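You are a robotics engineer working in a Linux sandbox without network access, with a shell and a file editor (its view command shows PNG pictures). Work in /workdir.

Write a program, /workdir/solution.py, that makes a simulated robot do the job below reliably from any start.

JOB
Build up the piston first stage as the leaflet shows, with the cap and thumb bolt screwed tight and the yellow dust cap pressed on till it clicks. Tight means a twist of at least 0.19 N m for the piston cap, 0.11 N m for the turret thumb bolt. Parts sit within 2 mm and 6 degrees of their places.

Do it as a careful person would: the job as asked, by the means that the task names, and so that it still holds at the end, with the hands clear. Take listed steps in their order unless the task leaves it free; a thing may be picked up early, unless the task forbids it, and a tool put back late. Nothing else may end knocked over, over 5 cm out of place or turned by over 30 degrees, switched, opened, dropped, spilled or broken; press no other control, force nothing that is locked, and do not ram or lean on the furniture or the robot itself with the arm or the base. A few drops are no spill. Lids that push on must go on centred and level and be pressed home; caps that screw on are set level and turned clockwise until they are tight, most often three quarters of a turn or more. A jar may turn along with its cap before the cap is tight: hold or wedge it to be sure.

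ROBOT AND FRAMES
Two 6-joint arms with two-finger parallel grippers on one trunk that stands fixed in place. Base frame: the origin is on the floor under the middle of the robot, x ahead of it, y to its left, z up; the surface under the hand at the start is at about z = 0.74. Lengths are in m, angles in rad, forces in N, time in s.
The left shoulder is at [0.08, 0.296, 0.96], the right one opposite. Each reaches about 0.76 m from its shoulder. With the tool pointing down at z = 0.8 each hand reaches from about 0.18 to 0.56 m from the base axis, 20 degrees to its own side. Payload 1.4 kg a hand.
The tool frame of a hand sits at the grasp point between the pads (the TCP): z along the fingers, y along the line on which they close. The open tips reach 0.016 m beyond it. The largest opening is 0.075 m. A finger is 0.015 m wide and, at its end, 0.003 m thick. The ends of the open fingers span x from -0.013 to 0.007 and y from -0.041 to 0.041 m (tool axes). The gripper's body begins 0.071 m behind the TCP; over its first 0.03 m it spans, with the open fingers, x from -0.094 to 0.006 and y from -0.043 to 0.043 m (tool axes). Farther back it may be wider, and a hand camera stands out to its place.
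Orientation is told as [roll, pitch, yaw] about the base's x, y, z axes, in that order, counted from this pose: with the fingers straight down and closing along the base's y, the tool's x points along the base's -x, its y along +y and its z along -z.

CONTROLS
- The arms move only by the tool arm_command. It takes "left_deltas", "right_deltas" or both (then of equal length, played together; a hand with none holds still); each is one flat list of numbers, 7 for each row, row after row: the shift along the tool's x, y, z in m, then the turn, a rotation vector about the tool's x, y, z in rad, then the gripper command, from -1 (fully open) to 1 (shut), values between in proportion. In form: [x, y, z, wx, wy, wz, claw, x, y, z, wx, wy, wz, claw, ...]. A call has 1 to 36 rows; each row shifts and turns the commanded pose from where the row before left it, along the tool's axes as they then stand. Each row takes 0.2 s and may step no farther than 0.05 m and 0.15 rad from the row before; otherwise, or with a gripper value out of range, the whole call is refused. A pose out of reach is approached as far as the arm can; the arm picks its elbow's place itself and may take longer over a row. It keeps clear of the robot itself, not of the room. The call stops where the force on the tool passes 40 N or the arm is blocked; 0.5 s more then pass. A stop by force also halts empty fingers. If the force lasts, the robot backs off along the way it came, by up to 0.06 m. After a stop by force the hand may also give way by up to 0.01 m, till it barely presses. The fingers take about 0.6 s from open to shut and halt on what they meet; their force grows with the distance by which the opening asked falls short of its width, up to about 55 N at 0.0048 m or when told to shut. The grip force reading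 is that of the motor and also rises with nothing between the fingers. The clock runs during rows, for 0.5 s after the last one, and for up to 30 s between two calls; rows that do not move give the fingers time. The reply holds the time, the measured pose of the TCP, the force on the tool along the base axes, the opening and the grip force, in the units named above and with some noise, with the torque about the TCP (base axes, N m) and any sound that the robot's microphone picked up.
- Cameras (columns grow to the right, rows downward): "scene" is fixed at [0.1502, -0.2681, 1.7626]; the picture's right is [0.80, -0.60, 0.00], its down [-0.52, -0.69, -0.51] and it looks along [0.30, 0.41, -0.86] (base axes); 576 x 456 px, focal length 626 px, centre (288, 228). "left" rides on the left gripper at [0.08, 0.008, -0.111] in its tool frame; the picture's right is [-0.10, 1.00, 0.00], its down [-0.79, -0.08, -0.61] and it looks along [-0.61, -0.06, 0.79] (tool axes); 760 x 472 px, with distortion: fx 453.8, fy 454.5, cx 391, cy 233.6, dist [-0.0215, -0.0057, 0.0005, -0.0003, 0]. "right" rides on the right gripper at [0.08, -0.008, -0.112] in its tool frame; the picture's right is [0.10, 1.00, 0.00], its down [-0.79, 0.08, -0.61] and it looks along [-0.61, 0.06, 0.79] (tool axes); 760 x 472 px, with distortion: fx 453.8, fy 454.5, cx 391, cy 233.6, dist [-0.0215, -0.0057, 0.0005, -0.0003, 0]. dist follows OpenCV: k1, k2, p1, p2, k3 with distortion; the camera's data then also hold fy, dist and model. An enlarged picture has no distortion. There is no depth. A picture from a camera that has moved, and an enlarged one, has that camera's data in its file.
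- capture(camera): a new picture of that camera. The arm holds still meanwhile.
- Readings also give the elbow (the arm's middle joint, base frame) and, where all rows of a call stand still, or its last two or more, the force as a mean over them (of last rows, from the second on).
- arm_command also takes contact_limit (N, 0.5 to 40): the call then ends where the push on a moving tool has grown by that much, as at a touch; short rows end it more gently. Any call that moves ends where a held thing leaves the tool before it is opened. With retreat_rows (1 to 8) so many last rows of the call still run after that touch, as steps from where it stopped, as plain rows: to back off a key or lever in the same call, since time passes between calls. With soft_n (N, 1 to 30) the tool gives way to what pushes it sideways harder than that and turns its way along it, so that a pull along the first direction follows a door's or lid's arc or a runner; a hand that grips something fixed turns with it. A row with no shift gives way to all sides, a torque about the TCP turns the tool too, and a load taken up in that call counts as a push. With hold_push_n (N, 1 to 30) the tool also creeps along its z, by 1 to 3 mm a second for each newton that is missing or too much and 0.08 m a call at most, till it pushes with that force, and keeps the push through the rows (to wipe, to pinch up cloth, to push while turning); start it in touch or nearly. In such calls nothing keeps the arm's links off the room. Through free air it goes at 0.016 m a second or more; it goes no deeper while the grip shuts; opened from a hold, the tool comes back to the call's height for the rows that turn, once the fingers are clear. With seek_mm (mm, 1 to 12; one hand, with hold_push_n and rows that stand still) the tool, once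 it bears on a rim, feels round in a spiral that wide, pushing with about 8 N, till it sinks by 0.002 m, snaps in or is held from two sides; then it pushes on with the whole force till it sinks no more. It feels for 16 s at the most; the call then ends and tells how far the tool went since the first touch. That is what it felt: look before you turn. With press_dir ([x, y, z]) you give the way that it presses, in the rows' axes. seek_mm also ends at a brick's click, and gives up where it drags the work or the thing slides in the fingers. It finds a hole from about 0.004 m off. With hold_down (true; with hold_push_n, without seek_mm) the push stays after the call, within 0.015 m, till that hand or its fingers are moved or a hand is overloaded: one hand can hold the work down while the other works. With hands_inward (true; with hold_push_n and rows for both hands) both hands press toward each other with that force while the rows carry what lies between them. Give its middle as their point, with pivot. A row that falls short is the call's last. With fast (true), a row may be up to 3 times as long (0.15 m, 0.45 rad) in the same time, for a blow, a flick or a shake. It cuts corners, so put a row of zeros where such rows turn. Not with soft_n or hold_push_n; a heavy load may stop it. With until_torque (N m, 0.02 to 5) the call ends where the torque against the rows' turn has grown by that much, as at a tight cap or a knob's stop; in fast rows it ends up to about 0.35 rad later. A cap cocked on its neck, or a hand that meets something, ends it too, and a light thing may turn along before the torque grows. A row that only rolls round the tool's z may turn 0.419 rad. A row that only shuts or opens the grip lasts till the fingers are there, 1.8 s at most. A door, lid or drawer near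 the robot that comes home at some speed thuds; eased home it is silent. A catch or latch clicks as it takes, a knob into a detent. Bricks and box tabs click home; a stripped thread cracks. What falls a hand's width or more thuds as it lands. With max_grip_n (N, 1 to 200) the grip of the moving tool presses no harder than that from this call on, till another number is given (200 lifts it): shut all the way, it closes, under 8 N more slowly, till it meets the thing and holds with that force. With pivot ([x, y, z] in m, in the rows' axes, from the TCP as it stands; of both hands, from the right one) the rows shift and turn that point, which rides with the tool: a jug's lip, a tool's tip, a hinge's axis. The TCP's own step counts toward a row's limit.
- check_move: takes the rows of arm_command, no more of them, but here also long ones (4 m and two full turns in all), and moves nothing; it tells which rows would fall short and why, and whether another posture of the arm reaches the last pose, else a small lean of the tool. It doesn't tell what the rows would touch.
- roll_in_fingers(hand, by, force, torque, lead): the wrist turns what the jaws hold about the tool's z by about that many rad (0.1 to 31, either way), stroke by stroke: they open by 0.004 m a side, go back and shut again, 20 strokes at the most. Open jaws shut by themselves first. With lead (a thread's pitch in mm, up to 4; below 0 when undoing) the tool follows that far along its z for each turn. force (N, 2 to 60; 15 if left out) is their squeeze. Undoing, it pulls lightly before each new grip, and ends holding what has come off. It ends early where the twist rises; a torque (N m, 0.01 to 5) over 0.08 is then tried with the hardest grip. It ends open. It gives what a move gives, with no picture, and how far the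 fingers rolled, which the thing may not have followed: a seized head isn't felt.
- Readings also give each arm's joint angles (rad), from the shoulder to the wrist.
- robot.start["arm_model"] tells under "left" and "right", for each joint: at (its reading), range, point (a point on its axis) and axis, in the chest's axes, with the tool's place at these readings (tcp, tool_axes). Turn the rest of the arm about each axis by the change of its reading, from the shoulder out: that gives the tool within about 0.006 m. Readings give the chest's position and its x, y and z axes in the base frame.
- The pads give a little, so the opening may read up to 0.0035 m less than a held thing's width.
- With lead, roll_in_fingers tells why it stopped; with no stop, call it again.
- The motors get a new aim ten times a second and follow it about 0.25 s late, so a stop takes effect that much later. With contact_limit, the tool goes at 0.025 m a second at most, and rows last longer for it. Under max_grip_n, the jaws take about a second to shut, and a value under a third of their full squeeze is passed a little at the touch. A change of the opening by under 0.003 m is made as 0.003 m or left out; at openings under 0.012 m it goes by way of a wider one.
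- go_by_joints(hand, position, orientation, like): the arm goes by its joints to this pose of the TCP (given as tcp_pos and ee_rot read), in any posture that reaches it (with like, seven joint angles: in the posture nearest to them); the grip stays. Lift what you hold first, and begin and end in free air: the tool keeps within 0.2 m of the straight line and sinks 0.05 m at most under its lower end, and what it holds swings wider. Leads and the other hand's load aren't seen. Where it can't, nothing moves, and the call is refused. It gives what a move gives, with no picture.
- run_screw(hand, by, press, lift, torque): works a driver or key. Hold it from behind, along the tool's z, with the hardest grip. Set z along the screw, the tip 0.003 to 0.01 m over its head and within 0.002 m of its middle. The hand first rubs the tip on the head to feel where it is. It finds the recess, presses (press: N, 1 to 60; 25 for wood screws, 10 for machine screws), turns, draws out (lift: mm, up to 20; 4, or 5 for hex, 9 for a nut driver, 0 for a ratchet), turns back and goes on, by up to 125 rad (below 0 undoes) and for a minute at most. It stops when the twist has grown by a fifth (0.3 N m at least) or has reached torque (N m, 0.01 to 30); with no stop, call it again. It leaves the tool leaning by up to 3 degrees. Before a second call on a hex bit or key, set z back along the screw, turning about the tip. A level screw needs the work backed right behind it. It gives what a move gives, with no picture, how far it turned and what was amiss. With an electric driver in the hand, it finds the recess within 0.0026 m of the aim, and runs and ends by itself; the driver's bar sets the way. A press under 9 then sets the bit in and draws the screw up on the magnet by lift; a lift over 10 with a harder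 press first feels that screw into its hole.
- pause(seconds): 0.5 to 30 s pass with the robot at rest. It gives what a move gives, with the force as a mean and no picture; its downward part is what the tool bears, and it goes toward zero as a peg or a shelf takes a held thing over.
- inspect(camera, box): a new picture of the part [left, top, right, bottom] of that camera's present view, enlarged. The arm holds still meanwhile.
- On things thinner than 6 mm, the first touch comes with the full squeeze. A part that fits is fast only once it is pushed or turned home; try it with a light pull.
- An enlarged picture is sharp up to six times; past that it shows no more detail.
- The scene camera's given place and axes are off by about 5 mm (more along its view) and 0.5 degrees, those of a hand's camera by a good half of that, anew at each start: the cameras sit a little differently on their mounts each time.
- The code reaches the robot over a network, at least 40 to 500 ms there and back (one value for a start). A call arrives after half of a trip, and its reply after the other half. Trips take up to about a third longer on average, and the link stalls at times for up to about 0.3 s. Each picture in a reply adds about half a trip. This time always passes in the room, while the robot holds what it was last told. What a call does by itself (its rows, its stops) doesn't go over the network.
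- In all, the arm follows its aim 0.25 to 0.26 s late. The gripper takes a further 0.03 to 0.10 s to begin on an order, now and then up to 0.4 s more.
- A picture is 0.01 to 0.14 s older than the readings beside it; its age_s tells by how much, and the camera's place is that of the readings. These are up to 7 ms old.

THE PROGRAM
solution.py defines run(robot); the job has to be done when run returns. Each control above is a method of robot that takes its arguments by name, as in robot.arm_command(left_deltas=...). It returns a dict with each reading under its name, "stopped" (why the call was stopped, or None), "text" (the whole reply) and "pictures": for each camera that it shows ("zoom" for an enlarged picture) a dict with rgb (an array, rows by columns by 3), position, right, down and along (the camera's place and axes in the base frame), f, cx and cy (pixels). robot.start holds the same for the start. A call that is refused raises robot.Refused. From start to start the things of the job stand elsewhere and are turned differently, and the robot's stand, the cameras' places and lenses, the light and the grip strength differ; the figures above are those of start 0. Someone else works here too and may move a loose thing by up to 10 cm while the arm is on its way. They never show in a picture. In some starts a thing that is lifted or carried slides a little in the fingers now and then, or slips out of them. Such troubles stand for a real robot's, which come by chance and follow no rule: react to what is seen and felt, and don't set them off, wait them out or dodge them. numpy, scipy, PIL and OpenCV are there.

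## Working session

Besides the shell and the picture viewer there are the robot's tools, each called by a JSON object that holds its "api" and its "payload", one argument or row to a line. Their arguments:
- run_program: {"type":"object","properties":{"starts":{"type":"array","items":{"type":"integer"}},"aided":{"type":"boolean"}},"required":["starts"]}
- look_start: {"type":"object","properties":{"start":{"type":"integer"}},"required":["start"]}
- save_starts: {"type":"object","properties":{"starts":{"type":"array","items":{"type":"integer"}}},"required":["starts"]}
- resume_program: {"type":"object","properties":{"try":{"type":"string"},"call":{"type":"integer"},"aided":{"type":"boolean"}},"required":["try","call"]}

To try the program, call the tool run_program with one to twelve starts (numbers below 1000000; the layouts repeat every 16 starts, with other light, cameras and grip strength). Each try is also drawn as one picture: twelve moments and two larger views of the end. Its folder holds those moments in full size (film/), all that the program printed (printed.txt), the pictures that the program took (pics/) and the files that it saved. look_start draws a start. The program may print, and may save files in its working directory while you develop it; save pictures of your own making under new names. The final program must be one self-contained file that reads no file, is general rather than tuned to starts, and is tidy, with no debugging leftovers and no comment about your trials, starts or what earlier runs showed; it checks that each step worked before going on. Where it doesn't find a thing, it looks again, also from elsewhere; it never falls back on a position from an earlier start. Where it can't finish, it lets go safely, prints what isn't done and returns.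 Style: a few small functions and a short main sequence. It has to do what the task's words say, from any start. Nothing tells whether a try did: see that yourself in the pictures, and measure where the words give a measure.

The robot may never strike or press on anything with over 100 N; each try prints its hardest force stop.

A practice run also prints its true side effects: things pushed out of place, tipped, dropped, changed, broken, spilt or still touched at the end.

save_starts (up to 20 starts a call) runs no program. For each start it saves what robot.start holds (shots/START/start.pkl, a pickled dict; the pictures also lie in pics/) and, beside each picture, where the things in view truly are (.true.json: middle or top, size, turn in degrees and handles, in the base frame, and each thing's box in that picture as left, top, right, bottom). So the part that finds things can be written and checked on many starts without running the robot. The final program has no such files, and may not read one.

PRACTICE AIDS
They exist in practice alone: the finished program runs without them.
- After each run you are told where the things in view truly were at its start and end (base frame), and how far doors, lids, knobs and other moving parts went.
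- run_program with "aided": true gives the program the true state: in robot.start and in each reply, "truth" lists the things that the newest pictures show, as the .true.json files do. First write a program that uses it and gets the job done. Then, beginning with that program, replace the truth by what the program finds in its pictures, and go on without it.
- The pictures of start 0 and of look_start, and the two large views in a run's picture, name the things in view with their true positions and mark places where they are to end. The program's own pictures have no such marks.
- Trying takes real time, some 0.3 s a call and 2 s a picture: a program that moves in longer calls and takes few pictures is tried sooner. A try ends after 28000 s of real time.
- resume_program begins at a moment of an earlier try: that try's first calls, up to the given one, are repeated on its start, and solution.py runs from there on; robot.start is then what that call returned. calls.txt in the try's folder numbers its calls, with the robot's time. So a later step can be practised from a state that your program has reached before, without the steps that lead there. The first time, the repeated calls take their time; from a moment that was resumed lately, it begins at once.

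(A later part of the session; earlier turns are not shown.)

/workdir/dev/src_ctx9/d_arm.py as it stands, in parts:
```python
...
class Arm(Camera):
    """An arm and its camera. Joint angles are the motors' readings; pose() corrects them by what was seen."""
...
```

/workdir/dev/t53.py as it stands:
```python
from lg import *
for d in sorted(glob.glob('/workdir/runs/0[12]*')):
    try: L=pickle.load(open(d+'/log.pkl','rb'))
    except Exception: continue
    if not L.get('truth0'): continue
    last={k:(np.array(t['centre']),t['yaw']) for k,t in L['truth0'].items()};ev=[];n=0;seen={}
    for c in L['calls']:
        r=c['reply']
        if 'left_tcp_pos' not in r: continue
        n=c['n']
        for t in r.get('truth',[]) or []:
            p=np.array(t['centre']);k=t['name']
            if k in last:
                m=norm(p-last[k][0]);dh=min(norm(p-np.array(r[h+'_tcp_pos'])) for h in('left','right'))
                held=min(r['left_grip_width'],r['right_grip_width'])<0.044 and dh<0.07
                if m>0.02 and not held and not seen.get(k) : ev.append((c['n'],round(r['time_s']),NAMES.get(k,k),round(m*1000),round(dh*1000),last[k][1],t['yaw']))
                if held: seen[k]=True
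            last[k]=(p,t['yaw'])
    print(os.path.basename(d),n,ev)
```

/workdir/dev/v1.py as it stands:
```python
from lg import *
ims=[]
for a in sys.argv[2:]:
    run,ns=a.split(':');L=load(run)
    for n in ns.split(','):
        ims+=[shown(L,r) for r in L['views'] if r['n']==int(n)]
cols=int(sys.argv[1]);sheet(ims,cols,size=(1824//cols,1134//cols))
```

```bash
cd /workdir/dev && sed -i "s/t\['yaw'\]/t.get('yaw')/g" t53.py && python3 t53.py
```

```text
010_start0 106 [(43, 70, 'blue hose plug', 64, 391, -90.0, -90.0), (45, 73, 'blue hose plug', 64, 411, -90.0, -90.0)]
010_start10 113 []
010_start14 114 [(22, 34, 'blue hose plug', 64, 444, -90.0, -90.0)]
010_start3 23 []
010_start4 23 []
012_start7 425 []
013_start0 44 []
014_start3 73 []
014_start7 2 []
015_start0 46 []
015_start1 170 [(31, 52, 'cap', 48, 271, 123.0, 153.0), (32, 54, 'cap', 741, 795, 153.0, 129.0), (33, 55, 'cap', 114, 808, 129.0, -169.0), (34, 56, 'cap', 52, 816, -169.0, -169.0), (91, 140, 'blue hose plug', 64, 357, -90.0, -90.0), (92, 142, 'blue hose plug', 64, 318, -90.0, -90.0), (92, 142, 'blue hose plug', 64, 357, -90.0, -90.0), (93, 143, 'blue hose plug', 64, 325, -90.0, -90.0), (93, 143, 'blue hose plug', 64, 364, -90.0, -90.0), (94, 145, 'blue hose plug', 64, 324, -90.0, -90.0), (94, 145, 'blue hose plug', 64, 362, -90.0, -90.0), (95, 146, 'blue hose plug', 64, 323, -90.0, -90.0), (95, 146, 'blue hose plug', 64, 362, -90.0, -90.0), (96, 147, 'blue hose plug', 64, 322, -90.0, -90.0), (96, 147, 'blue hose plug', 64, 360, -90.0, -90.0), (97, 148, 'blue hose plug', 64, 321, -90.0, -90.0), (97, 148, 'blue hose plug', 64, 359, -90.0, -90.0), (98, 150, 'blue hose plug', 64, 325, -90.0, -90.0), (98, 150, 'blue hose plug', 64, 363, -90.0, -90.0), (102, 159, 'blue hose plug', 64, 340, -90.0, -90.0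), (102, 159, 'blue hose plug', 64, 377, -90.0, -90.0), (104, 162, 'blue hose plug', 64, 335, -90.0, -90.0), (104, 162, 'blue hose plug', 64, 372, -90.0, -90.0), (105, 164, 'blue hose plug', 64, 329, -90.0, -90.0), (105, 164, 'blue hose plug', 64, 367, -90.0, -90.0), (107, 166, 'blue hose plug', 64, 327, -90.0, -90.0), (107, 166, 'blue hose plug', 64, 365, -90.0, -90.0), (108, 168, 'blue hose plug', 64, 328, -90.0, -90.0), (108, 168, 'blue hose plug', 64, 366, -90.0, -90.0), (109, 169, 'blue hose plug', 64, 329, -90.0, -90.0), (109, 169, 'blue hose plug', 64, 367, -90.0, -90.0)]
015_start2 50 []
015_start3 115 []
015_start5 29 []
015_start6 42 []
015_start7 29 [(29, 49, 'cap', 31, 50, 28.0, 116.0)]
016_start16 174 []
016_start17 142 [(64, 94, 'blue hose plug', 64, 363, -90.0, -90.0), (65, 95, 'blue hose plug', 64, 323, -90.0, -90.0), (65, 95, 'blue hose plug', 64, 360, -90.0, -90.0), (66, 97, 'blue hose plug', 64, 321, -90.0, -90.0), (66, 97, 'blue hose plug', 64, 360, -90.0, -90.0), (67, 99, 'blue hose plug', 64, 325, -90.0, -90.0), (67, 99, 'blue hose plug', 64, 363, -90.0, -90.0), (68, 101, 'blue hose plug', 64, 324, -90.0, -90.0), (68, 101, 'blue hose plug', 64, 362, -90.0, -90.0), (69, 102, 'cap', 677, 803, 157.0, -30.0), (69, 102, 'blue hose plug', 64, 323, -90.0, -90.0), (69, 102, 'blue hose plug', 64, 362, -90.0, -90.0), (70, 103, 'cap', 170, 926, -30.0, -94.0), (70, 103, 'blue hose plug', 64, 322, -90.0, -90.0), (70, 103, 'blue hose plug', 64, 361, -90.0, -90.0), (71, 104, 'cap', 149, 1008, -94.0, -94.0), (71, 104, 'blue hose plug', 64, 330, -90.0, -90.0), (71, 104, 'blue hose plug', 64, 368, -90.0, -90.0), (72, 109, 'cap', 32, 1008, -94.0, -92.0), (75, 115, 'blue hose plug', 64, 340, -90.0, -90.0), (75, 115, 'blue hose plug', 64, 376, -90.0, -90.0), (77, 119, 'blue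 hose plug', 64, 337, -90.0, -90.0), (77, 119, 'blue hose plug', 64, 374, -90.0, -90.0), (78, 121, 'blue hose plug', 64, 335, -90.0, -90.0), (78, 121, 'blue hose plug', 64, 373, -90.0, -90.0), (80, 124, 'blue hose plug', 64, 333, -90.0, -90.0), (80, 124, 'blue hose plug', 64, 371, -90.0, -90.0), (81, 126, 'blue hose plug', 64, 332, -90.0, -90.0), (81, 126, 'blue hose plug', 64, 369, -90.0, -90.0), (82, 127, 'blue hose plug', 64, 332, -90.0, -90.0), (82, 127, 'blue hose plug', 64, 370, -90.0, -90.0), (83, 129, 'blue hose plug', 64, 331, -90.0, -90.0), (83, 129, 'blue hose plug', 64, 369, -90.0, -90.0), (84, 131, 'blue hose plug', 64, 335, -90.0, -90.0), (84, 131, 'blue hose plug', 64, 372, -90.0, -90.0), (141, 219, 'blue hose plug', 64, 446, -90.0, -90.0)]
016_start18 85 []
016_start19 110 [(26, 20, 'piston', 92, 164, -6.0, 23.0)]
016_start20 58 []
016_start21 163 [(77, 133, 'blue hose plug', 64, 424, -90.0, -90.0), (80, 136, 'blue hose plug', 64, 427, -90.0, -90.0), (91, 153, 'blue hose plug', 64, 438, -90.0, -90.0), (93, 156, 'blue hose plug', 64, 402, -90.0, -90.0), (93, 156, 'blue hose plug', 64, 438, -90.0, -90.0), (94, 158, 'blue hose plug', 64, 402, -90.0, -90.0), (94, 158, 'blue hose plug', 64, 438, -90.0, -90.0), (95, 160, 'blue hose plug', 64, 402, -90.0, -90.0), (95, 160, 'blue hose plug', 64, 438, -90.0, -90.0), (96, 162, 'blue hose plug', 64, 402, -90.0, -90.0), (96, 162, 'blue hose plug', 64, 438, -90.0, -90.0), (97, 164, 'blue hose plug', 64, 402, -90.0, -90.0), (97, 164, 'blue hose plug', 64, 438, -90.0, -90.0), (98, 166, 'blue hose plug', 64, 402, -90.0, -90.0), (98, 166, 'blue hose plug', 64, 438, -90.0, -90.0), (99, 168, 'blue hose plug', 64, 402, -90.0, -90.0), (99, 168, 'blue hose plug', 64, 438, -90.0, -90.0), (100, 170, 'blue hose plug', 64, 402, -90.0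, -90.0), (100, 170, 'blue hose plug', 64, 438, -90.0, -90.0), (103, 172, 'blue hose plug', 64, 421, -90.0, -90.0), (111, 184, 'blue hose plug', 64, 454, -90.0, -90.0), (113, 186, 'blue hose plug', 64, 418, -90.0, -90.0), (113, 186, 'blue hose plug', 64, 454, -90.0, -90.0), (116, 188, 'blue hose plug', 64, 412, -90.0, -90.0), (116, 188, 'blue hose plug', 64, 449, -90.0, -90.0), (118, 193, 'blue hose plug', 64, 412, -90.0, -90.0), (118, 193, 'blue hose plug', 64, 448, -90.0, -90.0), (119, 194, 'blue hose plug', 64, 412, -90.0, -90.0), (119, 194, 'blue hose plug', 64, 448, -90.0, -90.0), (122, 196, 'blue hose plug', 64, 400, -90.0, -90.0), (122, 196, 'blue hose plug', 64, 438, -90.0, -90.0), (124, 198, 'blue hose plug', 64, 400, -90.0, -90.0), (124, 198, 'blue hose plug', 64, 438, -90.0, -90.0), (125, 200, 'blue hose plug', 64, 400, -90.0, -90.0), (125, 200, 'blue hose plug', 64, 438, -90.0, -90.0), (128, 205, 'blue hose plug', 64, 400, -90.0, -90.0), (128, 205, 'blue hose plug', 64, 438, -90.0, -90.0)]
016_start22 153 []
016_start24 137 []
016_start25 2 []
016_start26 2 []
016_start28 2 []
016_start30 45 []
017_start32 176 [(29, 52, 'blue hose plug', 64, 298, -90.0, -90.0), (31, 55, 'blue hose plug', 64, 244, -90.0, -90.0), (31, 55, 'blue hose plug', 64, 295, -90.0, -90.0), (33, 58, 'blue hose plug', 64, 241, -90.0, -90.0), (33, 58, 'blue hose plug', 64, 291, -90.0, -90.0), (34, 60, 'blue hose plug', 64, 239, -90.0, -90.0), (34, 60, 'blue hose plug', 64, 289, -90.0, -90.0), (35, 63, 'blue hose plug', 64, 238, -90.0, -90.0), (35, 63, 'blue hose plug', 64, 288, -90.0, -90.0), (36, 65, 'blue hose plug', 64, 244, -90.0, -90.0), (36, 65, 'blue hose plug', 64, 294, -90.0, -90.0), (37, 66, 'blue hose plug', 64, 244, -90.0, -90.0), (37, 66, 'blue hose plug', 64, 294, -90.0, -90.0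), (41, 79, 'blue hose plug', 64, 245, -90.0, -90.0), (41, 79, 'blue hose plug', 64, 298, -90.0, -90.0), (43, 83, 'blue hose plug', 64, 244, -90.0, -90.0), (43, 83, 'blue hose plug', 64, 297, -90.0, -90.0), (45, 85, 'blue hose plug', 64, 243, -90.0, -90.0), (45, 85, 'blue hose plug', 64, 294, -90.0, -90.0), (46, 87, 'blue hose plug', 64, 241, -90.0, -90.0), (46, 87, 'blue hose plug', 64, 293, -90.0, -90.0), (47, 90, 'blue hose plug', 64, 239, -90.0, -90.0), (47, 90, 'blue hose plug', 64, 292, -90.0, -90.0), (48, 92, 'blue hose plug', 64, 246, -90.0, -90.0), (48, 92, 'blue hose plug', 64, 297, -90.0, -90.0), (49, 93, 'blue hose plug', 64, 246, -90.0, -90.0), (49, 93, 'blue hose plug', 64, 297, -90.0, -90.0), (53, 106, 'blue hose plug', 64, 246, -90.0, -90.0), (53, 106, 'blue hose plug', 64, 301, -90.0, -90.0), (55, 109, 'blue hose plug', 64, 241, -90.0, -90.0), (55, 109, 'blue hose plug', 64, 296, -90.0, -90.0), (57, 112, 'blue hose plug', 64, 240, -90.0, -90.0), (57, 112, 'blue hose plug', 64, 294, -90.0, -90.0), (58, 114, 'blue hose plug', 64, 238, -90.0, -90.0), (58, 114, 'blue hose plug', 64, 292, -90.0, -90.0), (59, 116, 'blue hose plug', 64, 238, -90.0, -90.0), (59, 116, 'blue hose plug', 64, 292, -90.0, -90.0), (60, 118, 'blue hose plug', 64, 243, -90.0, -90.0), (60, 118, 'blue hose plug', 64, 296, -90.0, -90.0), (61, 124, 'blue hose plug', 64, 336, -90.0, -90.0), (61, 124, 'blue hose plug', 64, 373, -90.0, -90.0), (62, 126, 'blue hose plug', 64, 327, -90.0, -90.0), (62, 126, 'blue hose plug', 64, 364, -90.0, -90.0), (63, 128, 'blue hose plug', 64, 330, -90.0, -90.0), (63, 128, 'blue hose plug', 64, 367, -90.0, -90.0), (64, 130, 'blue hose plug', 64, 330, -90.0, -90.0), (64, 130, 'blue hose plug', 64, 367, -90.0, -90.0), (65, 131, 'blue hose plug', 64, 330, -90.0,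 -90.0), (65, 131, 'blue hose plug', 64, 367, -90.0, -90.0), (66, 132, 'blue hose plug', 64, 327, -90.0, -90.0), (66, 132, 'blue hose plug', 64, 364, -90.0, -90.0), (67, 134, 'blue hose plug', 64, 331, -90.0, -90.0), (67, 134, 'blue hose plug', 64, 368, -90.0, -90.0), (68, 135, 'blue hose plug', 64, 330, -90.0, -90.0), (68, 135, 'blue hose plug', 64, 368, -90.0, -90.0), (69, 143, 'blue hose plug', 64, 340, -90.0, -90.0), (69, 143, 'blue hose plug', 64, 378, -90.0, -90.0), (71, 147, 'blue hose plug', 64, 336, -90.0, -90.0), (71, 147, 'blue hose plug', 64, 374, -90.0, -90.0), (72, 149, 'blue hose plug', 64, 332, -90.0, -90.0), (72, 149, 'blue hose plug', 64, 370, -90.0, -90.0), (74, 151, 'blue hose plug', 64, 330, -90.0, -90.0), (74, 151, 'blue hose plug', 64, 369, -90.0, -90.0), (75, 153, 'blue hose plug', 64, 330, -90.0, -90.0), (75, 153, 'blue hose plug', 64, 368, -90.0, -90.0), (76, 155, 'blue hose plug', 64, 335, -90.0, -90.0), (76, 155, 'blue hose plug', 64, 373, -90.0, -90.0), (145, 260, 'blue hose plug', 64, 441, -90.0, -90.0)]
017_start33 124 [(38, 67, 'cap', 27, 193, 124.0, 153.0), (39, 68, 'cap', 751, 829, 153.0, -54.0), (40, 76, 'cap', 29, 905, -54.0, -55.0), (40, 76, 'blue hose plug', 64, 363, -90.0, -90.0), (41, 77, 'blue hose plug', 64, 323, -90.0, -90.0), (41, 77, 'blue hose plug', 64, 360, -90.0, -90.0), (42, 79, 'blue hose plug', 64, 322, -90.0, -90.0), (42, 79, 'blue hose plug', 64, 360, -90.0, -90.0), (43, 81, 'blue hose plug', 64, 324, -90.0, -90.0), (43, 81, 'blue hose plug', 64, 362, -90.0, -90.0), (44, 83, 'blue hose plug', 64, 324, -90.0, -90.0), (44, 83, 'blue hose plug', 64, 362, -90.0, -90.0), (45, 84, 'blue hose plug', 64, 324, -90.0, -90.0), (45, 84, 'blue hose plug', 64, 362, -90.0, -90.0), (46, 85, 'blue hose plug', 64, 323, -90.0, -90.0), (46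, 85, 'blue hose plug', 64, 361, -90.0, -90.0), (47, 86, 'blue hose plug', 64, 335, -90.0, -90.0), (47, 86, 'blue hose plug', 64, 373, -90.0, -90.0), (48, 87, 'blue hose plug', 64, 335, -90.0, -90.0), (48, 87, 'blue hose plug', 64, 372, -90.0, -90.0), (49, 95, 'blue hose plug', 64, 343, -90.0, -90.0), (49, 95, 'blue hose plug', 64, 380, -90.0, -90.0), (51, 99, 'blue hose plug', 64, 337, -90.0, -90.0), (51, 99, 'blue hose plug', 64, 374, -90.0, -90.0), (52, 101, 'blue hose plug', 64, 334, -90.0, -90.0), (52, 101, 'blue hose plug', 64, 371, -90.0, -90.0), (54, 103, 'blue hose plug', 64, 333, -90.0, -90.0), (54, 103, 'blue hose plug', 64, 370, -90.0, -90.0), (55, 105, 'blue hose plug', 64, 332, -90.0, -90.0), (55, 105, 'blue hose plug', 64, 369, -90.0, -90.0), (56, 107, 'blue hose plug', 64, 331, -90.0, -90.0), (56, 107, 'blue hose plug', 64, 368, -90.0, -90.0), (57, 108, 'blue hose plug', 64, 330, -90.0, -90.0), (57, 108, 'blue hose plug', 64, 367, -90.0, -90.0), (58, 110, 'blue hose plug', 64, 330, -90.0, -90.0), (58, 110, 'blue hose plug', 64, 367, -90.0, -90.0), (59, 111, 'blue hose plug', 64, 333, -90.0, -90.0), (59, 111, 'blue hose plug', 64, 370, -90.0, -90.0)]
017_start35 158 []
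017_start36 185 []
017_start37 466 [(193, 308, 'blue hose plug', 64, 373, -90.0, -90.0), (196, 310, 'blue hose plug', 64, 330, -90.0, -90.0), (196, 310, 'blue hose plug', 64, 368, -90.0, -90.0), (198, 313, 'blue hose plug', 64, 330, -90.0, -90.0), (198, 313, 'blue hose plug', 64, 368, -90.0, -90.0), (199, 314, 'blue hose plug', 64, 330, -90.0, -90.0), (199, 314, 'blue hose plug', 64, 368, -90.0, -90.0), (200, 316, 'blue hose plug', 64, 330, -90.0, -90.0), (200, 316, 'blue hose plug', 64, 368, -90.0, -90.0), (201, 318, 'blue hose plug', 64, 330, -90.0, -90.0), (201, 318, 'blue hose plug', 64, 368, -90.0, -90.0), (202, 320, 'blue hose plug', 64, 330, -90.0, -90.0), (202, 320, 'blue hose plug', 64, 368, -90.0, -90.0), (205, 323, 'blue hose plug', 64, 330, -90.0, -90.0), (205, 323, 'blue hose plug', 64, 368, -90.0, -90.0), (206, 324, 'blue hose plug', 64, 330, -90.0, -90.0), (206, 324, 'blue hose plug', 64, 368, -90.0, -90.0), (207, 326, 'blue hose plug', 64, 330, -90.0, -90.0), (207, 326, 'blue hose plug', 64, 368, -90.0, -90.0), (208, 328, 'blue hose plug', 64, 331, -90.0, -90.0), (208, 328, 'blue hose plug', 64, 368, -90.0, -90.0), (209, 330, 'blue hose plug', 64, 331, -90.0, -90.0), (209, 330, 'blue hose plug', 64, 368, -90.0, -90.0), (210, 332, 'blue hose plug', 64, 331, -90.0, -90.0), (210, 332, 'blue hose plug', 64, 368, -90.0, -90.0), (211, 334, 'blue hose plug', 64, 331, -90.0, -90.0), (211, 334, 'blue hose plug', 64, 368, -90.0, -90.0), (212, 335, 'blue hose plug', 64, 331, -90.0, -90.0), (212, 335, 'blue hose plug', 64, 368, -90.0, -90.0), (215, 338, 'blue hose plug', 64, 331, -90.0, -90.0), (215, 338, 'blue hose plug', 64, 368, -90.0, -90.0), (216, 340, 'blue hose plug', 64, 331, -90.0, -90.0), (216, 340, 'blue hose plug', 64, 368, -90.0, -90.0), (217, 342, 'blue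 hose plug', 64, 331, -90.0, -90.0), (217, 342, 'blue hose plug', 64, 368, -90.0, -90.0), (218, 344, 'blue hose plug', 64, 331, -90.0, -90.0), (218, 344, 'blue hose plug', 64, 368, -90.0, -90.0), (219, 346, 'blue hose plug', 64, 331, -90.0, -90.0), (219, 346, 'blue hose plug', 64, 368, -90.0, -90.0), (220, 347, 'blue hose plug', 64, 331, -90.0, -90.0), (220, 347, 'blue hose plug', 64, 368, -90.0, -90.0), (223, 350, 'blue hose plug', 64, 331, -90.0, -90.0), (223, 350, 'blue hose plug', 64, 368, -90.0, -90.0), (226, 352, 'blue hose plug', 64, 323, -90.0, -90.0), (226, 352, 'blue hose plug', 64, 363, -90.0, -90.0), (228, 356, 'blue hose plug', 64, 324, -90.0, -90.0), (228, 356, 'blue hose plug', 64, 363, -90.0, -90.0), (312, 530, 'blue hose plug', 64, 446, -90.0, -90.0)]
017_start38 108 []
017_start39 768 [(278, 416, 'blue hose plug', 64, 417, -90.0, -90.0), (281, 420, 'blue hose plug', 64, 379, -90.0, -90.0), (281, 420, 'blue hose plug', 64, 417, -90.0, -90.0), (282, 422, 'blue hose plug', 64, 379, -90.0, -90.0), (282, 422, 'blue hose plug', 64, 417, -90.0, -90.0), (283, 424, 'blue hose plug', 64, 379, -90.0, -90.0), (283, 424, 'blue hose plug', 64, 417, -90.0, -90.0), (284, 426, 'blue hose plug', 64, 379, -90.0, -90.0), (284, 426, 'blue hose plug', 64, 417, -90.0, -90.0), (285, 427, 'blue hose plug', 64, 379, -90.0, -90.0), (285, 427, 'blue hose plug', 64, 417, -90.0, -90.0), (286, 429, 'blue hose plug', 64, 380, -90.0, -90.0), (286, 429, 'blue hose plug', 64, 417, -90.0, -90.0), (287, 431, 'blue hose plug', 64, 380, -90.0, -90.0), (287, 431, 'blue hose plug', 64, 417, -90.0, -90.0), (290, 434, 'blue hose plug', 64, 380, -90.0, -90.0), (290, 434, 'blue hose plug', 64, 417, -90.0, -90.0), (291, 436, 'blue hose plug', 64, 380, -90.0, -90.0), (291, 436, 'blue hose plug', 64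, 417, -90.0, -90.0), (292, 438, 'blue hose plug', 64, 380, -90.0, -90.0), (292, 438, 'blue hose plug', 64, 417, -90.0, -90.0), (293, 440, 'blue hose plug', 64, 380, -90.0, -90.0), (293, 440, 'blue hose plug', 64, 417, -90.0, -90.0), (294, 441, 'blue hose plug', 64, 380, -90.0, -90.0), (294, 441, 'blue hose plug', 64, 417, -90.0, -90.0), (295, 443, 'blue hose plug', 64, 380, -90.0, -90.0), (295, 443, 'blue hose plug', 64, 417, -90.0, -90.0), (296, 445, 'blue hose plug', 64, 380, -90.0, -90.0), (296, 445, 'blue hose plug', 64, 417, -90.0, -90.0), (297, 447, 'blue hose plug', 64, 380, -90.0, -90.0), (297, 447, 'blue hose plug', 64, 417, -90.0, -90.0), (300, 450, 'blue hose plug', 64, 380, -90.0, -90.0), (300, 450, 'blue hose plug', 64, 417, -90.0, -90.0), (301, 452, 'blue hose plug', 64, 380, -90.0, -90.0), (301, 452, 'blue hose plug', 64, 417, -90.0, -90.0), (302, 454, 'blue hose plug', 64, 380, -90.0, -90.0), (302, 454, 'blue hose plug', 64, 417, -90.0, -90.0), (305, 456, 'blue hose plug', 64, 380, -90.0, -90.0), (305, 456, 'blue hose plug', 64, 417, -90.0, -90.0), (306, 458, 'blue hose plug', 64, 380, -90.0, -90.0), (306, 458, 'blue hose plug', 64, 417, -90.0, -90.0), (307, 460, 'blue hose plug', 64, 380, -90.0, -90.0), (307, 460, 'blue hose plug', 64, 417, -90.0, -90.0), (310, 463, 'blue hose plug', 64, 380, -90.0, -90.0), (310, 463, 'blue hose plug', 64, 417, -90.0, -90.0), (311, 465, 'blue hose plug', 64, 380, -90.0, -90.0), (311, 465, 'blue hose plug', 64, 417, -90.0, -90.0), (312, 466, 'blue hose plug', 64, 380, -90.0, -90.0), (312, 466, 'blue hose plug', 64, 417, -90.0, -90.0), (313, 468, 'blue hose plug', 64, 380, -90.0, -90.0), (313, 468, 'blue hose plug', 64, 417, -90.0, -90.0), (314, 470, 'blue hose plug', 64, 380, -90.0, -90.0), (314, 470, 'blue hose plug', 64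, 417, -90.0, -90.0), (315, 472, 'blue hose plug', 64, 380, -90.0, -90.0), (315, 472, 'blue hose plug', 64, 417, -90.0, -90.0), (316, 474, 'blue hose plug', 64, 380, -90.0, -90.0), (316, 474, 'blue hose plug', 64, 417, -90.0, -90.0), (319, 476, 'blue hose plug', 64, 380, -90.0, -90.0), (319, 476, 'blue hose plug', 64, 417, -90.0, -90.0), (320, 477, 'blue hose plug', 64, 380, -90.0, -90.0), (320, 477, 'blue hose plug', 64, 417, -90.0, -90.0), (321, 478, 'blue hose plug', 64, 380, -90.0, -90.0), (321, 478, 'blue hose plug', 64, 417, -90.0, -90.0), (324, 482, 'blue hose plug', 64, 380, -90.0, -90.0), (324, 482, 'blue hose plug', 64, 417, -90.0, -90.0), (435, 700, 'blue hose plug', 64, 428, -90.0, -90.0), (514, 817, 'blue hose plug', 64, 372, -90.0, -90.0), (516, 820, 'blue hose plug', 64, 332, -90.0, -90.0), (516, 820, 'blue hose plug', 64, 369, -90.0, -90.0), (518, 822, 'blue hose plug', 64, 331, -90.0, -90.0), (518, 822, 'blue hose plug', 64, 368, -90.0, -90.0), (519, 824, 'blue hose plug', 64, 332, -90.0, -90.0), (519, 824, 'blue hose plug', 64, 369, -90.0, -90.0), (520, 826, 'blue hose plug', 64, 329, -90.0, -90.0), (520, 826, 'blue hose plug', 64, 366, -90.0, -90.0), (521, 827, 'blue hose plug', 64, 329, -90.0, -90.0), (521, 827, 'blue hose plug', 64, 367, -90.0, -90.0), (522, 829, 'blue hose plug', 64, 330, -90.0, -90.0), (522, 829, 'blue hose plug', 64, 367, -90.0, -90.0)]
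< truncated lines 36-66 >
....0, -90.0), (48, 90, 'blue hose plug', 64, 377, -90.0, -90.0), (48, 90, 'blue hose plug', 64, 395, -90.0, -90.0), (49, 91, 'blue hose plug', 64, 378, -90.0, -90.0), (49, 91, 'blue hose plug', 64, 395, -90.0, -90.0), (50, 92, 'blue hose plug', 64, 378, -90.0, -90.0), (50, 92, 'blue hose plug', 64, 395, -90.0, -90.0), (51, 96, 'blue hose plug', 64, 340, -90.0, -90.0), (51, 96, 'blue hose plug', 64, 376, -90.0, -90.0), (53, 99, 'blue hose plug', 64, 337, -90.0, -90.0), (53, 99, 'blue hose plug', 64, 374, -90.0, -90.0), (54, 101, 'blue hose plug', 64, 337, -90.0, -90.0), (54, 101, 'blue hose plug', 64, 373, -90.0, -90.0), (55, 103, 'blue hose plug', 64, 336, -90.0, -90.0), (55, 103, 'blue hose plug', 64, 373, -90.0, -90.0), (57, 106, 'blue hose plug', 64, 335, -90.0, -90.0), (57, 106, 'blue hose plug', 64, 371, -90.0, -90.0), (58, 107, 'blue hose plug', 64, 333, -90.0, -90.0), (58, 107, 'blue hose plug', 64, 370, -90.0, -90.0), (59, 109, 'blue hose plug', 64, 333, -90.0, -90.0), (59, 109, 'blue hose plug', 64, 370, -90.0, -90.0), (60, 111, 'blue hose plug', 64, 335, -90.0, -90.0), (60, 111, 'blue hose plug', 64, 372, -90.0, -90.0), (61, 114, 'blue hose plug', 64, 377, -90.0, -90.0), (61, 114, 'blue hose plug', 64, 412, -90.0, -90.0), (62, 115, 'blue hose plug', 64, 377, -90.0, -90.0), (62, 115, 'blue hose plug', 64, 412, -90.0, -90.0), (63, 116, 'blue hose plug', 64, 377, -90.0, -90.0), (63, 116, 'blue hose plug', 64, 412, -90.0, -90.0), (64, 118, 'blue hose plug', 64, 394, -90.0, -90.0), (64, 118, 'blue hose plug', 64, 427, -90.0, -90.0), (65, 121, 'blue hose plug', 64, 394, -90.0, -90.0), (65, 121, 'blue hose plug', 64, 428, -90.0, -90.0), (69, 125, 'blue hose plug', 64, 376, -90.0, -90.0), (69, 125, 'blue hose plug', 64, 401, -90.0, -90.0), (72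, 134, 'blue hose plug', 64, 376, -90.0, -90.0), (72, 134, 'blue hose plug', 64, 401, -90.0, -90.0), (73, 135, 'blue hose plug', 64, 376, -90.0, -90.0), (73, 135, 'blue hose plug', 64, 401, -90.0, -90.0), (74, 136, 'blue hose plug', 64, 376, -90.0, -90.0), (74, 136, 'blue hose plug', 64, 401, -90.0, -90.0), (75, 138, 'blue hose plug', 64, 342, -90.0, -90.0), (75, 138, 'blue hose plug', 64, 376, -90.0, -90.0), (77, 141, 'blue hose plug', 64, 339, -90.0, -90.0), (77, 141, 'blue hose plug', 64, 374, -90.0, -90.0), (79, 144, 'blue hose plug', 64, 338, -90.0, -90.0), (79, 144, 'blue hose plug', 64, 373, -90.0, -90.0), (80, 146, 'blue hose plug', 64, 339, -90.0, -90.0), (80, 146, 'blue hose plug', 64, 374, -90.0, -90.0), (81, 147, 'blue hose plug', 64, 340, -90.0, -90.0), (81, 147, 'blue hose plug', 64, 375, -90.0, -90.0), (82, 151, 'blue hose plug', 64, 336, -90.0, -90.0), (82, 151, 'blue hose plug', 64, 374, -90.0, -90.0), (83, 153, 'blue hose plug', 64, 332, -90.0, -90.0), (83, 153, 'blue hose plug', 64, 370, -90.0, -90.0), (84, 155, 'blue hose plug', 64, 332, -90.0, -90.0), (84, 155, 'blue hose plug', 64, 370, -90.0, -90.0), (85, 156, 'blue hose plug', 64, 332, -90.0, -90.0), (85, 156, 'blue hose plug', 64, 370, -90.0, -90.0), (86, 158, 'blue hose plug', 64, 332, -90.0, -90.0), (86, 158, 'blue hose plug', 64, 370, -90.0, -90.0), (87, 162, 'blue hose plug', 64, 331, -90.0, -90.0), (87, 162, 'blue hose plug', 64, 369, -90.0, -90.0), (88, 163, 'blue hose plug', 64, 346, -90.0, -90.0), (88, 163, 'blue hose plug', 64, 386, -90.0, -90.0), (90, 166, 'blue hose plug', 64, 346, -90.0, -90.0), (90, 166, 'blue hose plug', 64, 386, -90.0, -90.0), (92, 169, 'blue hose plug', 64, 344, -90.0, -90.0), (92, 169, 'blue hose plug', 64, 383, -90.0, -90.0), (93, 171, 'blue hose plug', 64, 342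, -90.0, -90.0), (93, 171, 'blue hose plug', 64, 382, -90.0, -90.0), (94, 173, 'blue hose plug', 64, 342, -90.0, -90.0), (94, 173, 'blue hose plug', 64, 382, -90.0, -90.0), (95, 174, 'blue hose plug', 64, 345, -90.0, -90.0), (95, 174, 'blue hose plug', 64, 385, -90.0, -90.0), (202, 363, 'blue hose plug', 64, 451, -90.0, -90.0), (396, 744, 'blue hose plug', 64, 381, -90.0, -90.0), (398, 748, 'blue hose plug', 64, 360, -90.0, -90.0), (398, 748, 'blue hose plug', 64, 382, -90.0, -90.0), (400, 751, 'blue hose plug', 64, 360, -90.0, -90.0), (400, 751, 'blue hose plug', 64, 382, -90.0, -90.0), (401, 753, 'blue hose plug', 64, 360, -90.0, -90.0), (401, 753, 'blue hose plug', 64, 382, -90.0, -90.0), (402, 754, 'blue hose plug', 64, 359, -90.0, -90.0), (402, 754, 'blue hose plug', 64, 380, -90.0, -90.0), (428, 803, 'blue hose plug', 64, 236, -90.0, -90.0), (428, 803, 'blue hose plug', 64, 287, -90.0, -90.0), (430, 806, 'blue hose plug', 64, 223, -90.0, -90.0), (430, 806, 'blue hose plug', 64, 276, -90.0, -90.0), (431, 808, 'blue hose plug', 64, 223, -90.0, -90.0), (431, 808, 'blue hose plug', 64, 276, -90.0, -90.0), (432, 810, 'blue hose plug', 64, 223, -90.0, -90.0), (432, 810, 'blue hose plug', 64, 276, -90.0, -90.0), (434, 812, 'blue hose plug', 64, 223, -90.0, -90.0), (434, 812, 'blue hose plug', 64, 276, -90.0, -90.0), (435, 814, 'blue hose plug', 64, 223, -90.0, -90.0), (435, 814, 'blue hose plug', 64, 276, -90.0, -90.0), (436, 816, 'blue hose plug', 64, 220, -90.0, -90.0), (436, 816, 'blue hose plug', 64, 274, -90.0, -90.0), (437, 818, 'blue hose plug', 64, 220, -90.0, -90.0), (437, 818, 'blue hose plug', 64, 273, -90.0, -90.0), (438, 820, 'blue hose plug', 64, 229, -90.0, -90.0), (438, 820, 'blue hose plug', 64, 280, -90.0, -90.0), (559, 1095, 'blue hose plug', 64, 451, -90.0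, -90.0)]
021_start77 707 [(44, 80, 'red hose plug', 64, 446, -90.0, -90.0), (48, 87, 'red hose plug', 64, 406, -90.0, -90.0), (94, 178, 'blue hose plug', 64, 427, -90.0, -90.0), (438, 771, 'blue hose plug', 64, 396, -90.0, -90.0)]
021_start78 728 [(37, 68, 'blue hose plug', 64, 400, -90.0, -90.0), (42, 74, 'blue hose plug', 64, 374, -90.0, -90.0), (42, 74, 'blue hose plug', 64, 400, -90.0, -90.0), (46, 83, 'blue hose plug', 64, 391, -90.0, -90.0), (46, 83, 'blue hose plug', 64, 411, -90.0, -90.0), (48, 88, 'blue hose plug', 64, 391, -90.0, -90.0), (48, 88, 'blue hose plug', 64, 411, -90.0, -90.0), (57, 112, 'blue hose plug', 64, 414, -90.0, -90.0), (57, 112, 'blue hose plug', 64, 436, -90.0, -90.0), (59, 116, 'blue hose plug', 64, 414, -90.0, -90.0), (59, 116, 'blue hose plug', 64, 436, -90.0, -90.0), (65, 137, 'blue hose plug', 64, 397, -90.0, -90.0), (65, 137, 'blue hose plug', 64, 435, -90.0, -90.0), (67, 139, 'blue hose plug', 64, 397, -90.0, -90.0), (67, 139, 'blue hose plug', 64, 435, -90.0, -90.0), (72, 146, 'blue hose plug', 64, 447, -90.0, -90.0), (189, 341, 'blue hose plug', 64, 323, -90.0, -90.0), (191, 344, 'blue hose plug', 64, 265, -90.0, -90.0), (191, 344, 'blue hose plug', 64, 316, -90.0, -90.0), (193, 347, 'blue hose plug', 64, 264, -90.0, -90.0), (193, 347, 'blue hose plug', 64, 315, -90.0, -90.0), (194, 349, 'blue hose plug', 64, 260, -90.0, -90.0), (194, 349, 'blue hose plug', 64, 311, -90.0, -90.0), (195, 350, 'blue hose plug', 64, 260, -90.0, -90.0), (195, 350, 'blue hose plug', 64, 311, -90.0, -90.0), (196, 352, 'blue hose plug', 64, 270, -90.0, -90.0), (196, 352, 'blue hose plug', 64, 319, -90.0, -90.0), (197, 355, 'blue hose plug', 64, 365, -90.0, -90.0), (197, 355, 'blue hose plug', 64, 409, -90.0, -90.0), (198, 356, 'blue hose plug', 64, 365,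 -90.0, -90.0), (198, 356, 'blue hose plug', 64, 409, -90.0, -90.0), (199, 358, 'blue hose plug', 64, 365, -90.0, -90.0), (199, 358, 'blue hose plug', 64, 409, -90.0, -90.0), (200, 359, 'blue hose plug', 64, 385, -90.0, -90.0), (200, 359, 'blue hose plug', 64, 427, -90.0, -90.0), (201, 363, 'blue hose plug', 64, 385, -90.0, -90.0), (201, 363, 'blue hose plug', 64, 427, -90.0, -90.0), (203, 366, 'blue hose plug', 64, 375, -90.0, -90.0), (203, 366, 'blue hose plug', 64, 401, -90.0, -90.0), (206, 372, 'blue hose plug', 64, 375, -90.0, -90.0), (206, 372, 'blue hose plug', 64, 401, -90.0, -90.0), (207, 373, 'blue hose plug', 64, 375, -90.0, -90.0), (207, 373, 'blue hose plug', 64, 401, -90.0, -90.0), (208, 374, 'blue hose plug', 64, 375, -90.0, -90.0), (208, 374, 'blue hose plug', 64, 401, -90.0, -90.0), (209, 378, 'blue hose plug', 64, 303, -90.0, -90.0), (209, 378, 'blue hose plug', 64, 354, -90.0, -90.0), (211, 384, 'blue hose plug', 64, 303, -90.0, -90.0), (211, 384, 'blue hose plug', 64, 354, -90.0, -90.0), (213, 388, 'blue hose plug', 64, 377, -90.0, -90.0), (213, 388, 'blue hose plug', 64, 402, -90.0, -90.0), (216, 394, 'blue hose plug', 64, 377, -90.0, -90.0), (216, 394, 'blue hose plug', 64, 403, -90.0, -90.0), (217, 395, 'blue hose plug', 64, 377, -90.0, -90.0), (217, 395, 'blue hose plug', 64, 403, -90.0, -90.0), (218, 396, 'blue hose plug', 64, 377, -90.0, -90.0), (218, 396, 'blue hose plug', 64, 403, -90.0, -90.0), (219, 400, 'blue hose plug', 64, 302, -90.0, -90.0), (219, 400, 'blue hose plug', 64, 353, -90.0, -90.0), (221, 404, 'blue hose plug', 64, 300, -90.0, -90.0), (221, 404, 'blue hose plug', 64, 352, -90.0, -90.0), (223, 406, 'blue hose plug', 64, 298, -90.0, -90.0), (223, 406, 'blue hose plug', 64, 350, -90.0, -90.0), (224, 408, 'blue hose plug', 64, 298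, -90.0, -90.0), (224, 408, 'blue hose plug', 64, 349, -90.0, -90.0), (225, 410, 'blue hose plug', 64, 301, -90.0, -90.0), (225, 410, 'blue hose plug', 64, 352, -90.0, -90.0), (226, 410, 'blue hose plug', 64, 301, -90.0, -90.0), (226, 410, 'blue hose plug', 64, 353, -90.0, -90.0), (227, 412, 'blue hose plug', 64, 301, -90.0, -90.0), (227, 412, 'blue hose plug', 64, 353, -90.0, -90.0), (228, 413, 'blue hose plug', 64, 309, -90.0, -90.0), (228, 413, 'blue hose plug', 64, 359, -90.0, -90.0), (229, 417, 'blue hose plug', 64, 309, -90.0, -90.0), (229, 417, 'blue hose plug', 64, 360, -90.0, -90.0), (231, 422, 'blue hose plug', 64, 377, -90.0, -90.0), (231, 422, 'blue hose plug', 64, 403, -90.0, -90.0), (234, 428, 'blue hose plug', 64, 377, -90.0, -90.0), (234, 428, 'blue hose plug', 64, 403, -90.0, -90.0), (235, 429, 'blue hose plug', 64, 377, -90.0, -90.0), (235, 429, 'blue hose plug', 64, 403, -90.0, -90.0), (236, 430, 'blue hose plug', 64, 377, -90.0, -90.0), (236, 430, 'blue hose plug', 64, 403, -90.0, -90.0), (237, 434, 'blue hose plug', 64, 304, -90.0, -90.0), (237, 434, 'blue hose plug', 64, 355, -90.0, -90.0), (239, 439, 'blue hose plug', 64, 305, -90.0, -90.0), (239, 439, 'blue hose plug', 64, 356, -90.0, -90.0), (241, 444, 'blue hose plug', 64, 377, -90.0, -90.0), (241, 444, 'blue hose plug', 64, 403, -90.0, -90.0), (244, 448, 'blue hose plug', 64, 377, -90.0, -90.0), (244, 448, 'blue hose plug', 64, 403, -90.0, -90.0), (246, 451, 'blue hose plug', 64, 391, -90.0, -90.0), (246, 451, 'blue hose plug', 64, 411, -90.0, -90.0), (248, 455, 'blue hose plug', 64, 391, -90.0, -90.0), (248, 455, 'blue hose plug', 64, 411, -90.0, -90.0), (255, 471, 'blue hose plug', 64, 415, -90.0, -90.0), (255, 471, 'blue hose plug', 64, 437, -90.0, -90.0), (257, 475, 'blue hose plug', 64, 416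, -90.0, -90.0), (257, 475, 'blue hose plug', 64, 437, -90.0, -90.0), (259, 479, 'blue hose plug', 64, 399, -90.0, -90.0), (259, 479, 'blue hose plug', 64, 436, -90.0, -90.0), (261, 481, 'blue hose plug', 64, 399, -90.0, -90.0), (261, 481, 'blue hose plug', 64, 436, -90.0, -90.0), (265, 487, 'blue hose plug', 64, 448, -90.0, -90.0), (283, 536, 'blue hose plug', 64, 357, -90.0, -90.0), (285, 540, 'blue hose plug', 64, 299, -90.0, -90.0), (285, 540, 'blue hose plug', 64, 351, -90.0, -90.0), (287, 543, 'blue hose plug', 64, 298, -90.0, -90.0), (287, 543, 'blue hose plug', 64, 350, -90.0, -90.0), (288, 545, 'blue hose plug', 64, 297, -90.0, -90.0), (288, 545, 'blue hose plug', 64, 349, -90.0, -90.0), (289, 546, 'blue hose plug', 64, 302, -90.0, -90.0), (289, 546, 'blue hose plug', 64, 353, -90.0, -90.0), (316, 590, 'blue hose plug', 64, 449, -90.0, -90.0)]
```

```bash
cd /workdir/dev
sed -i "s/if k in last:/if k in last and 'hose' not in k:/; s/print(os.path.basename(d),n,ev)/if ev: print(os.path.basename(d),n,ev[:5])/" t53.py && python3 t53.py | cut -c1-260
```

```text
015_start1 170 [(31, 52, 'cap', 48, 271, 123.0, 153.0), (32, 54, 'cap', 741, 795, 153.0, 129.0), (33, 55, 'cap', 114, 808, 129.0, -169.0), (34, 56, 'cap', 52, 816, -169.0, -169.0)]
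015_start7 29 [(29, 49, 'cap', 31, 50, 28.0, 116.0)]
016_start17 142 [(69, 102, 'cap', 677, 803, 157.0, -30.0), (70, 103, 'cap', 170, 926, -30.0, -94.0), (71, 104, 'cap', 149, 1008, -94.0, -94.0), (72, 109, 'cap', 32, 1008, -94.0, -92.0)]
016_start19 110 [(26, 20, 'piston', 92, 164, -6.0, 23.0)]
017_start33 124 [(38, 67, 'cap', 27, 193, 124.0, 153.0), (39, 68, 'cap', 751, 829, 153.0, -54.0), (40, 76, 'cap', 29, 905, -54.0, -55.0)]
020_start55 654 [(173, 199, 'spring', 37, 76, 10.0, 11.0), (175, 204, 'spring', 34, 444, 11.0, 44.0)]
020_start56 818 [(436, 689, 'bolt', 59, 83, -71.0, -54.0), (438, 691, 'bolt', 25, 101, -54.0, -58.0)]
021_start65 688 [(166, 284, 'piston', 89, 110, -169.0, -93.0), (168, 290, 'piston', 27, 120, -93.0, -104.0)]
021_start74 655 [(385, 872, 'turret', 44, 68, -17.0, -16.0)]
```

```bash
cd /workdir/dev && for s in 64 65 66 68 69 70 72 74 76 77 78; do echo -n "$s: "; awk '/plan seat/{p=1} /CHECKPOINT seat/{p=0} p&&/watch/' ../runs/021_start$s/log.txt | sed -E 's/.*xyz \[ *[-0-9.]+ +[-0-9.]+ +([0-9.]+) *\].*sc (\[[^]]*\]).*/\1 \2/' | tr '\n' ' '; echo; done; sed -n 50,59p ../runs/021_start72/log.txt | cut -c1-170; python3 v1.py 2 021_start72:93,94,97,98
```

```text
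64: 104.33 [0.34 0.68] 91.78 [0.7] 87.5 [0.65] 80.27 [0.4  0.4  0.33 0.31 0.18 0.21] 79.8 [0.39 0.39 0.32 0.28 0.19 0.18] 
65: 101.17 [0.19 0.55] 89.11 [0.56] 77.48 [0.35 0.38 0.26 0.26 0.26 0.23] 77.64 [0.32 0.27 0.28 0.33 0.28 0.3 ] 
66: 99.22 [0.09 0.59] 91.26 [0.62] 82.52 [0.29 0.19 0.2  0.17 0.13 0.19] 82.49 [0.29 0.22 0.19 0.16 0.17 0.18] 
68: 105.1 [0.62 0.66] 91.96 [0.64] 90.8 [0.68] 80.08 [0.26 0.28 0.26 0.2  0.23 0.2 ] 77.63 [0.25 0.28 0.27 0.18 0.09 0.19] 
69: 102.42 [0.42 0.42 0.28 0.35 0.19 0.25] 90.02 [0.54] 89.06 [0.54] 78.28 [0.38 0.24 0.33 0.28 0.23 0.17] 78.01 [0.4  0.32 0.32 0.35 0.2  0.18] 
70: 102.27 [0.15 0.59] 89.39 [0.6] 88.21 [0.55] 80.86 [0.46] 79.62 [0.41 0.39 0.24 0.27 0.22 0.22] 
72: 102.85 [0.17 0.65] 88.77 [0.42] 87.15 [0.51] 100.24 [0.17 0.19 0.21 0.19 0.2  0.19 0.56 0.56] 90.72 [0.56] 90.32 [0.55] 80.05 [0.54] 78.21 [0.52] 
74: 96.57 [0.34 0.45] 89.49 [0.53] 80.34 [0.38 0.4  0.36 0.3  0.28 0.21] 78.86 [0.41 0.4  0.36 0.32 0.31 0.31] 
76: 102.36 [0.54 0.54] 89.63 [0.5] 89.41 [0.52] 89.73 [0.51] 79.42 [0.41 0.43 0.42 0.36 0.34 0.3 ] 77.87 [0.42 0.31 0.48] 
77: 101.87 [0.17 0.58] 90.66 [0.56] 89.11 [0.55] 79.89 [0.28 0.22 0.22 0.21 0.26 0.18] 76.89 [0.28 0.33 0.23 0.28 0.24 0.22] 
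78: 99.49 [0.37 0.4  0.36 0.37 0.24 0.23] 88.79 [0.52] 79.61 [0.36 0.35 0.26 0.26 0.24 0.37] 79.2 [0.38 0.38 0.25 0.34 0.31 0.31] 
[79 136s]   settle 1 [-0.61  0.35  0.83]
[80 137s]   creep [  0.01  -0.02 -14.83] went [  0.24  -0.07 -15.69]
[82 141s] pick gap 10.90 of 11.80
[86 148s] watch xyz [  0.34   2.64 102.85] tilt [-0.32  0.12] load [ 4.31  0.03 19.75] -19 sc [0.17 0.65] err [ 0.3 -0.3 -0.1]
[87 151s]   settle 1 [-0.14  0.1  -0.42]
[89 151s] watch xyz [-0.47  0.93 88.77] tilt [ 0.16 -0.19] load [ 4.38  0.03 19.76] -19 sc [0.42] err [ 0.6 -0.1 -0.2]
[91 156s]   settle 2 [ 0.27  0.26 -2.2 ]
[93 156s] watch xyz [ 0.03 -0.42 87.15] tilt [0.06 0.07] load [ 4.52  0.02 19.42] -19 sc [0.51] err [ 0.  -0.4  0.2]
[96 159s]   creep [-0.   -0.   -7.15] went [ 0.08  0.18 -4.35]
[98 159s] PRINT trying again: the seat is not seen in the fingers
```

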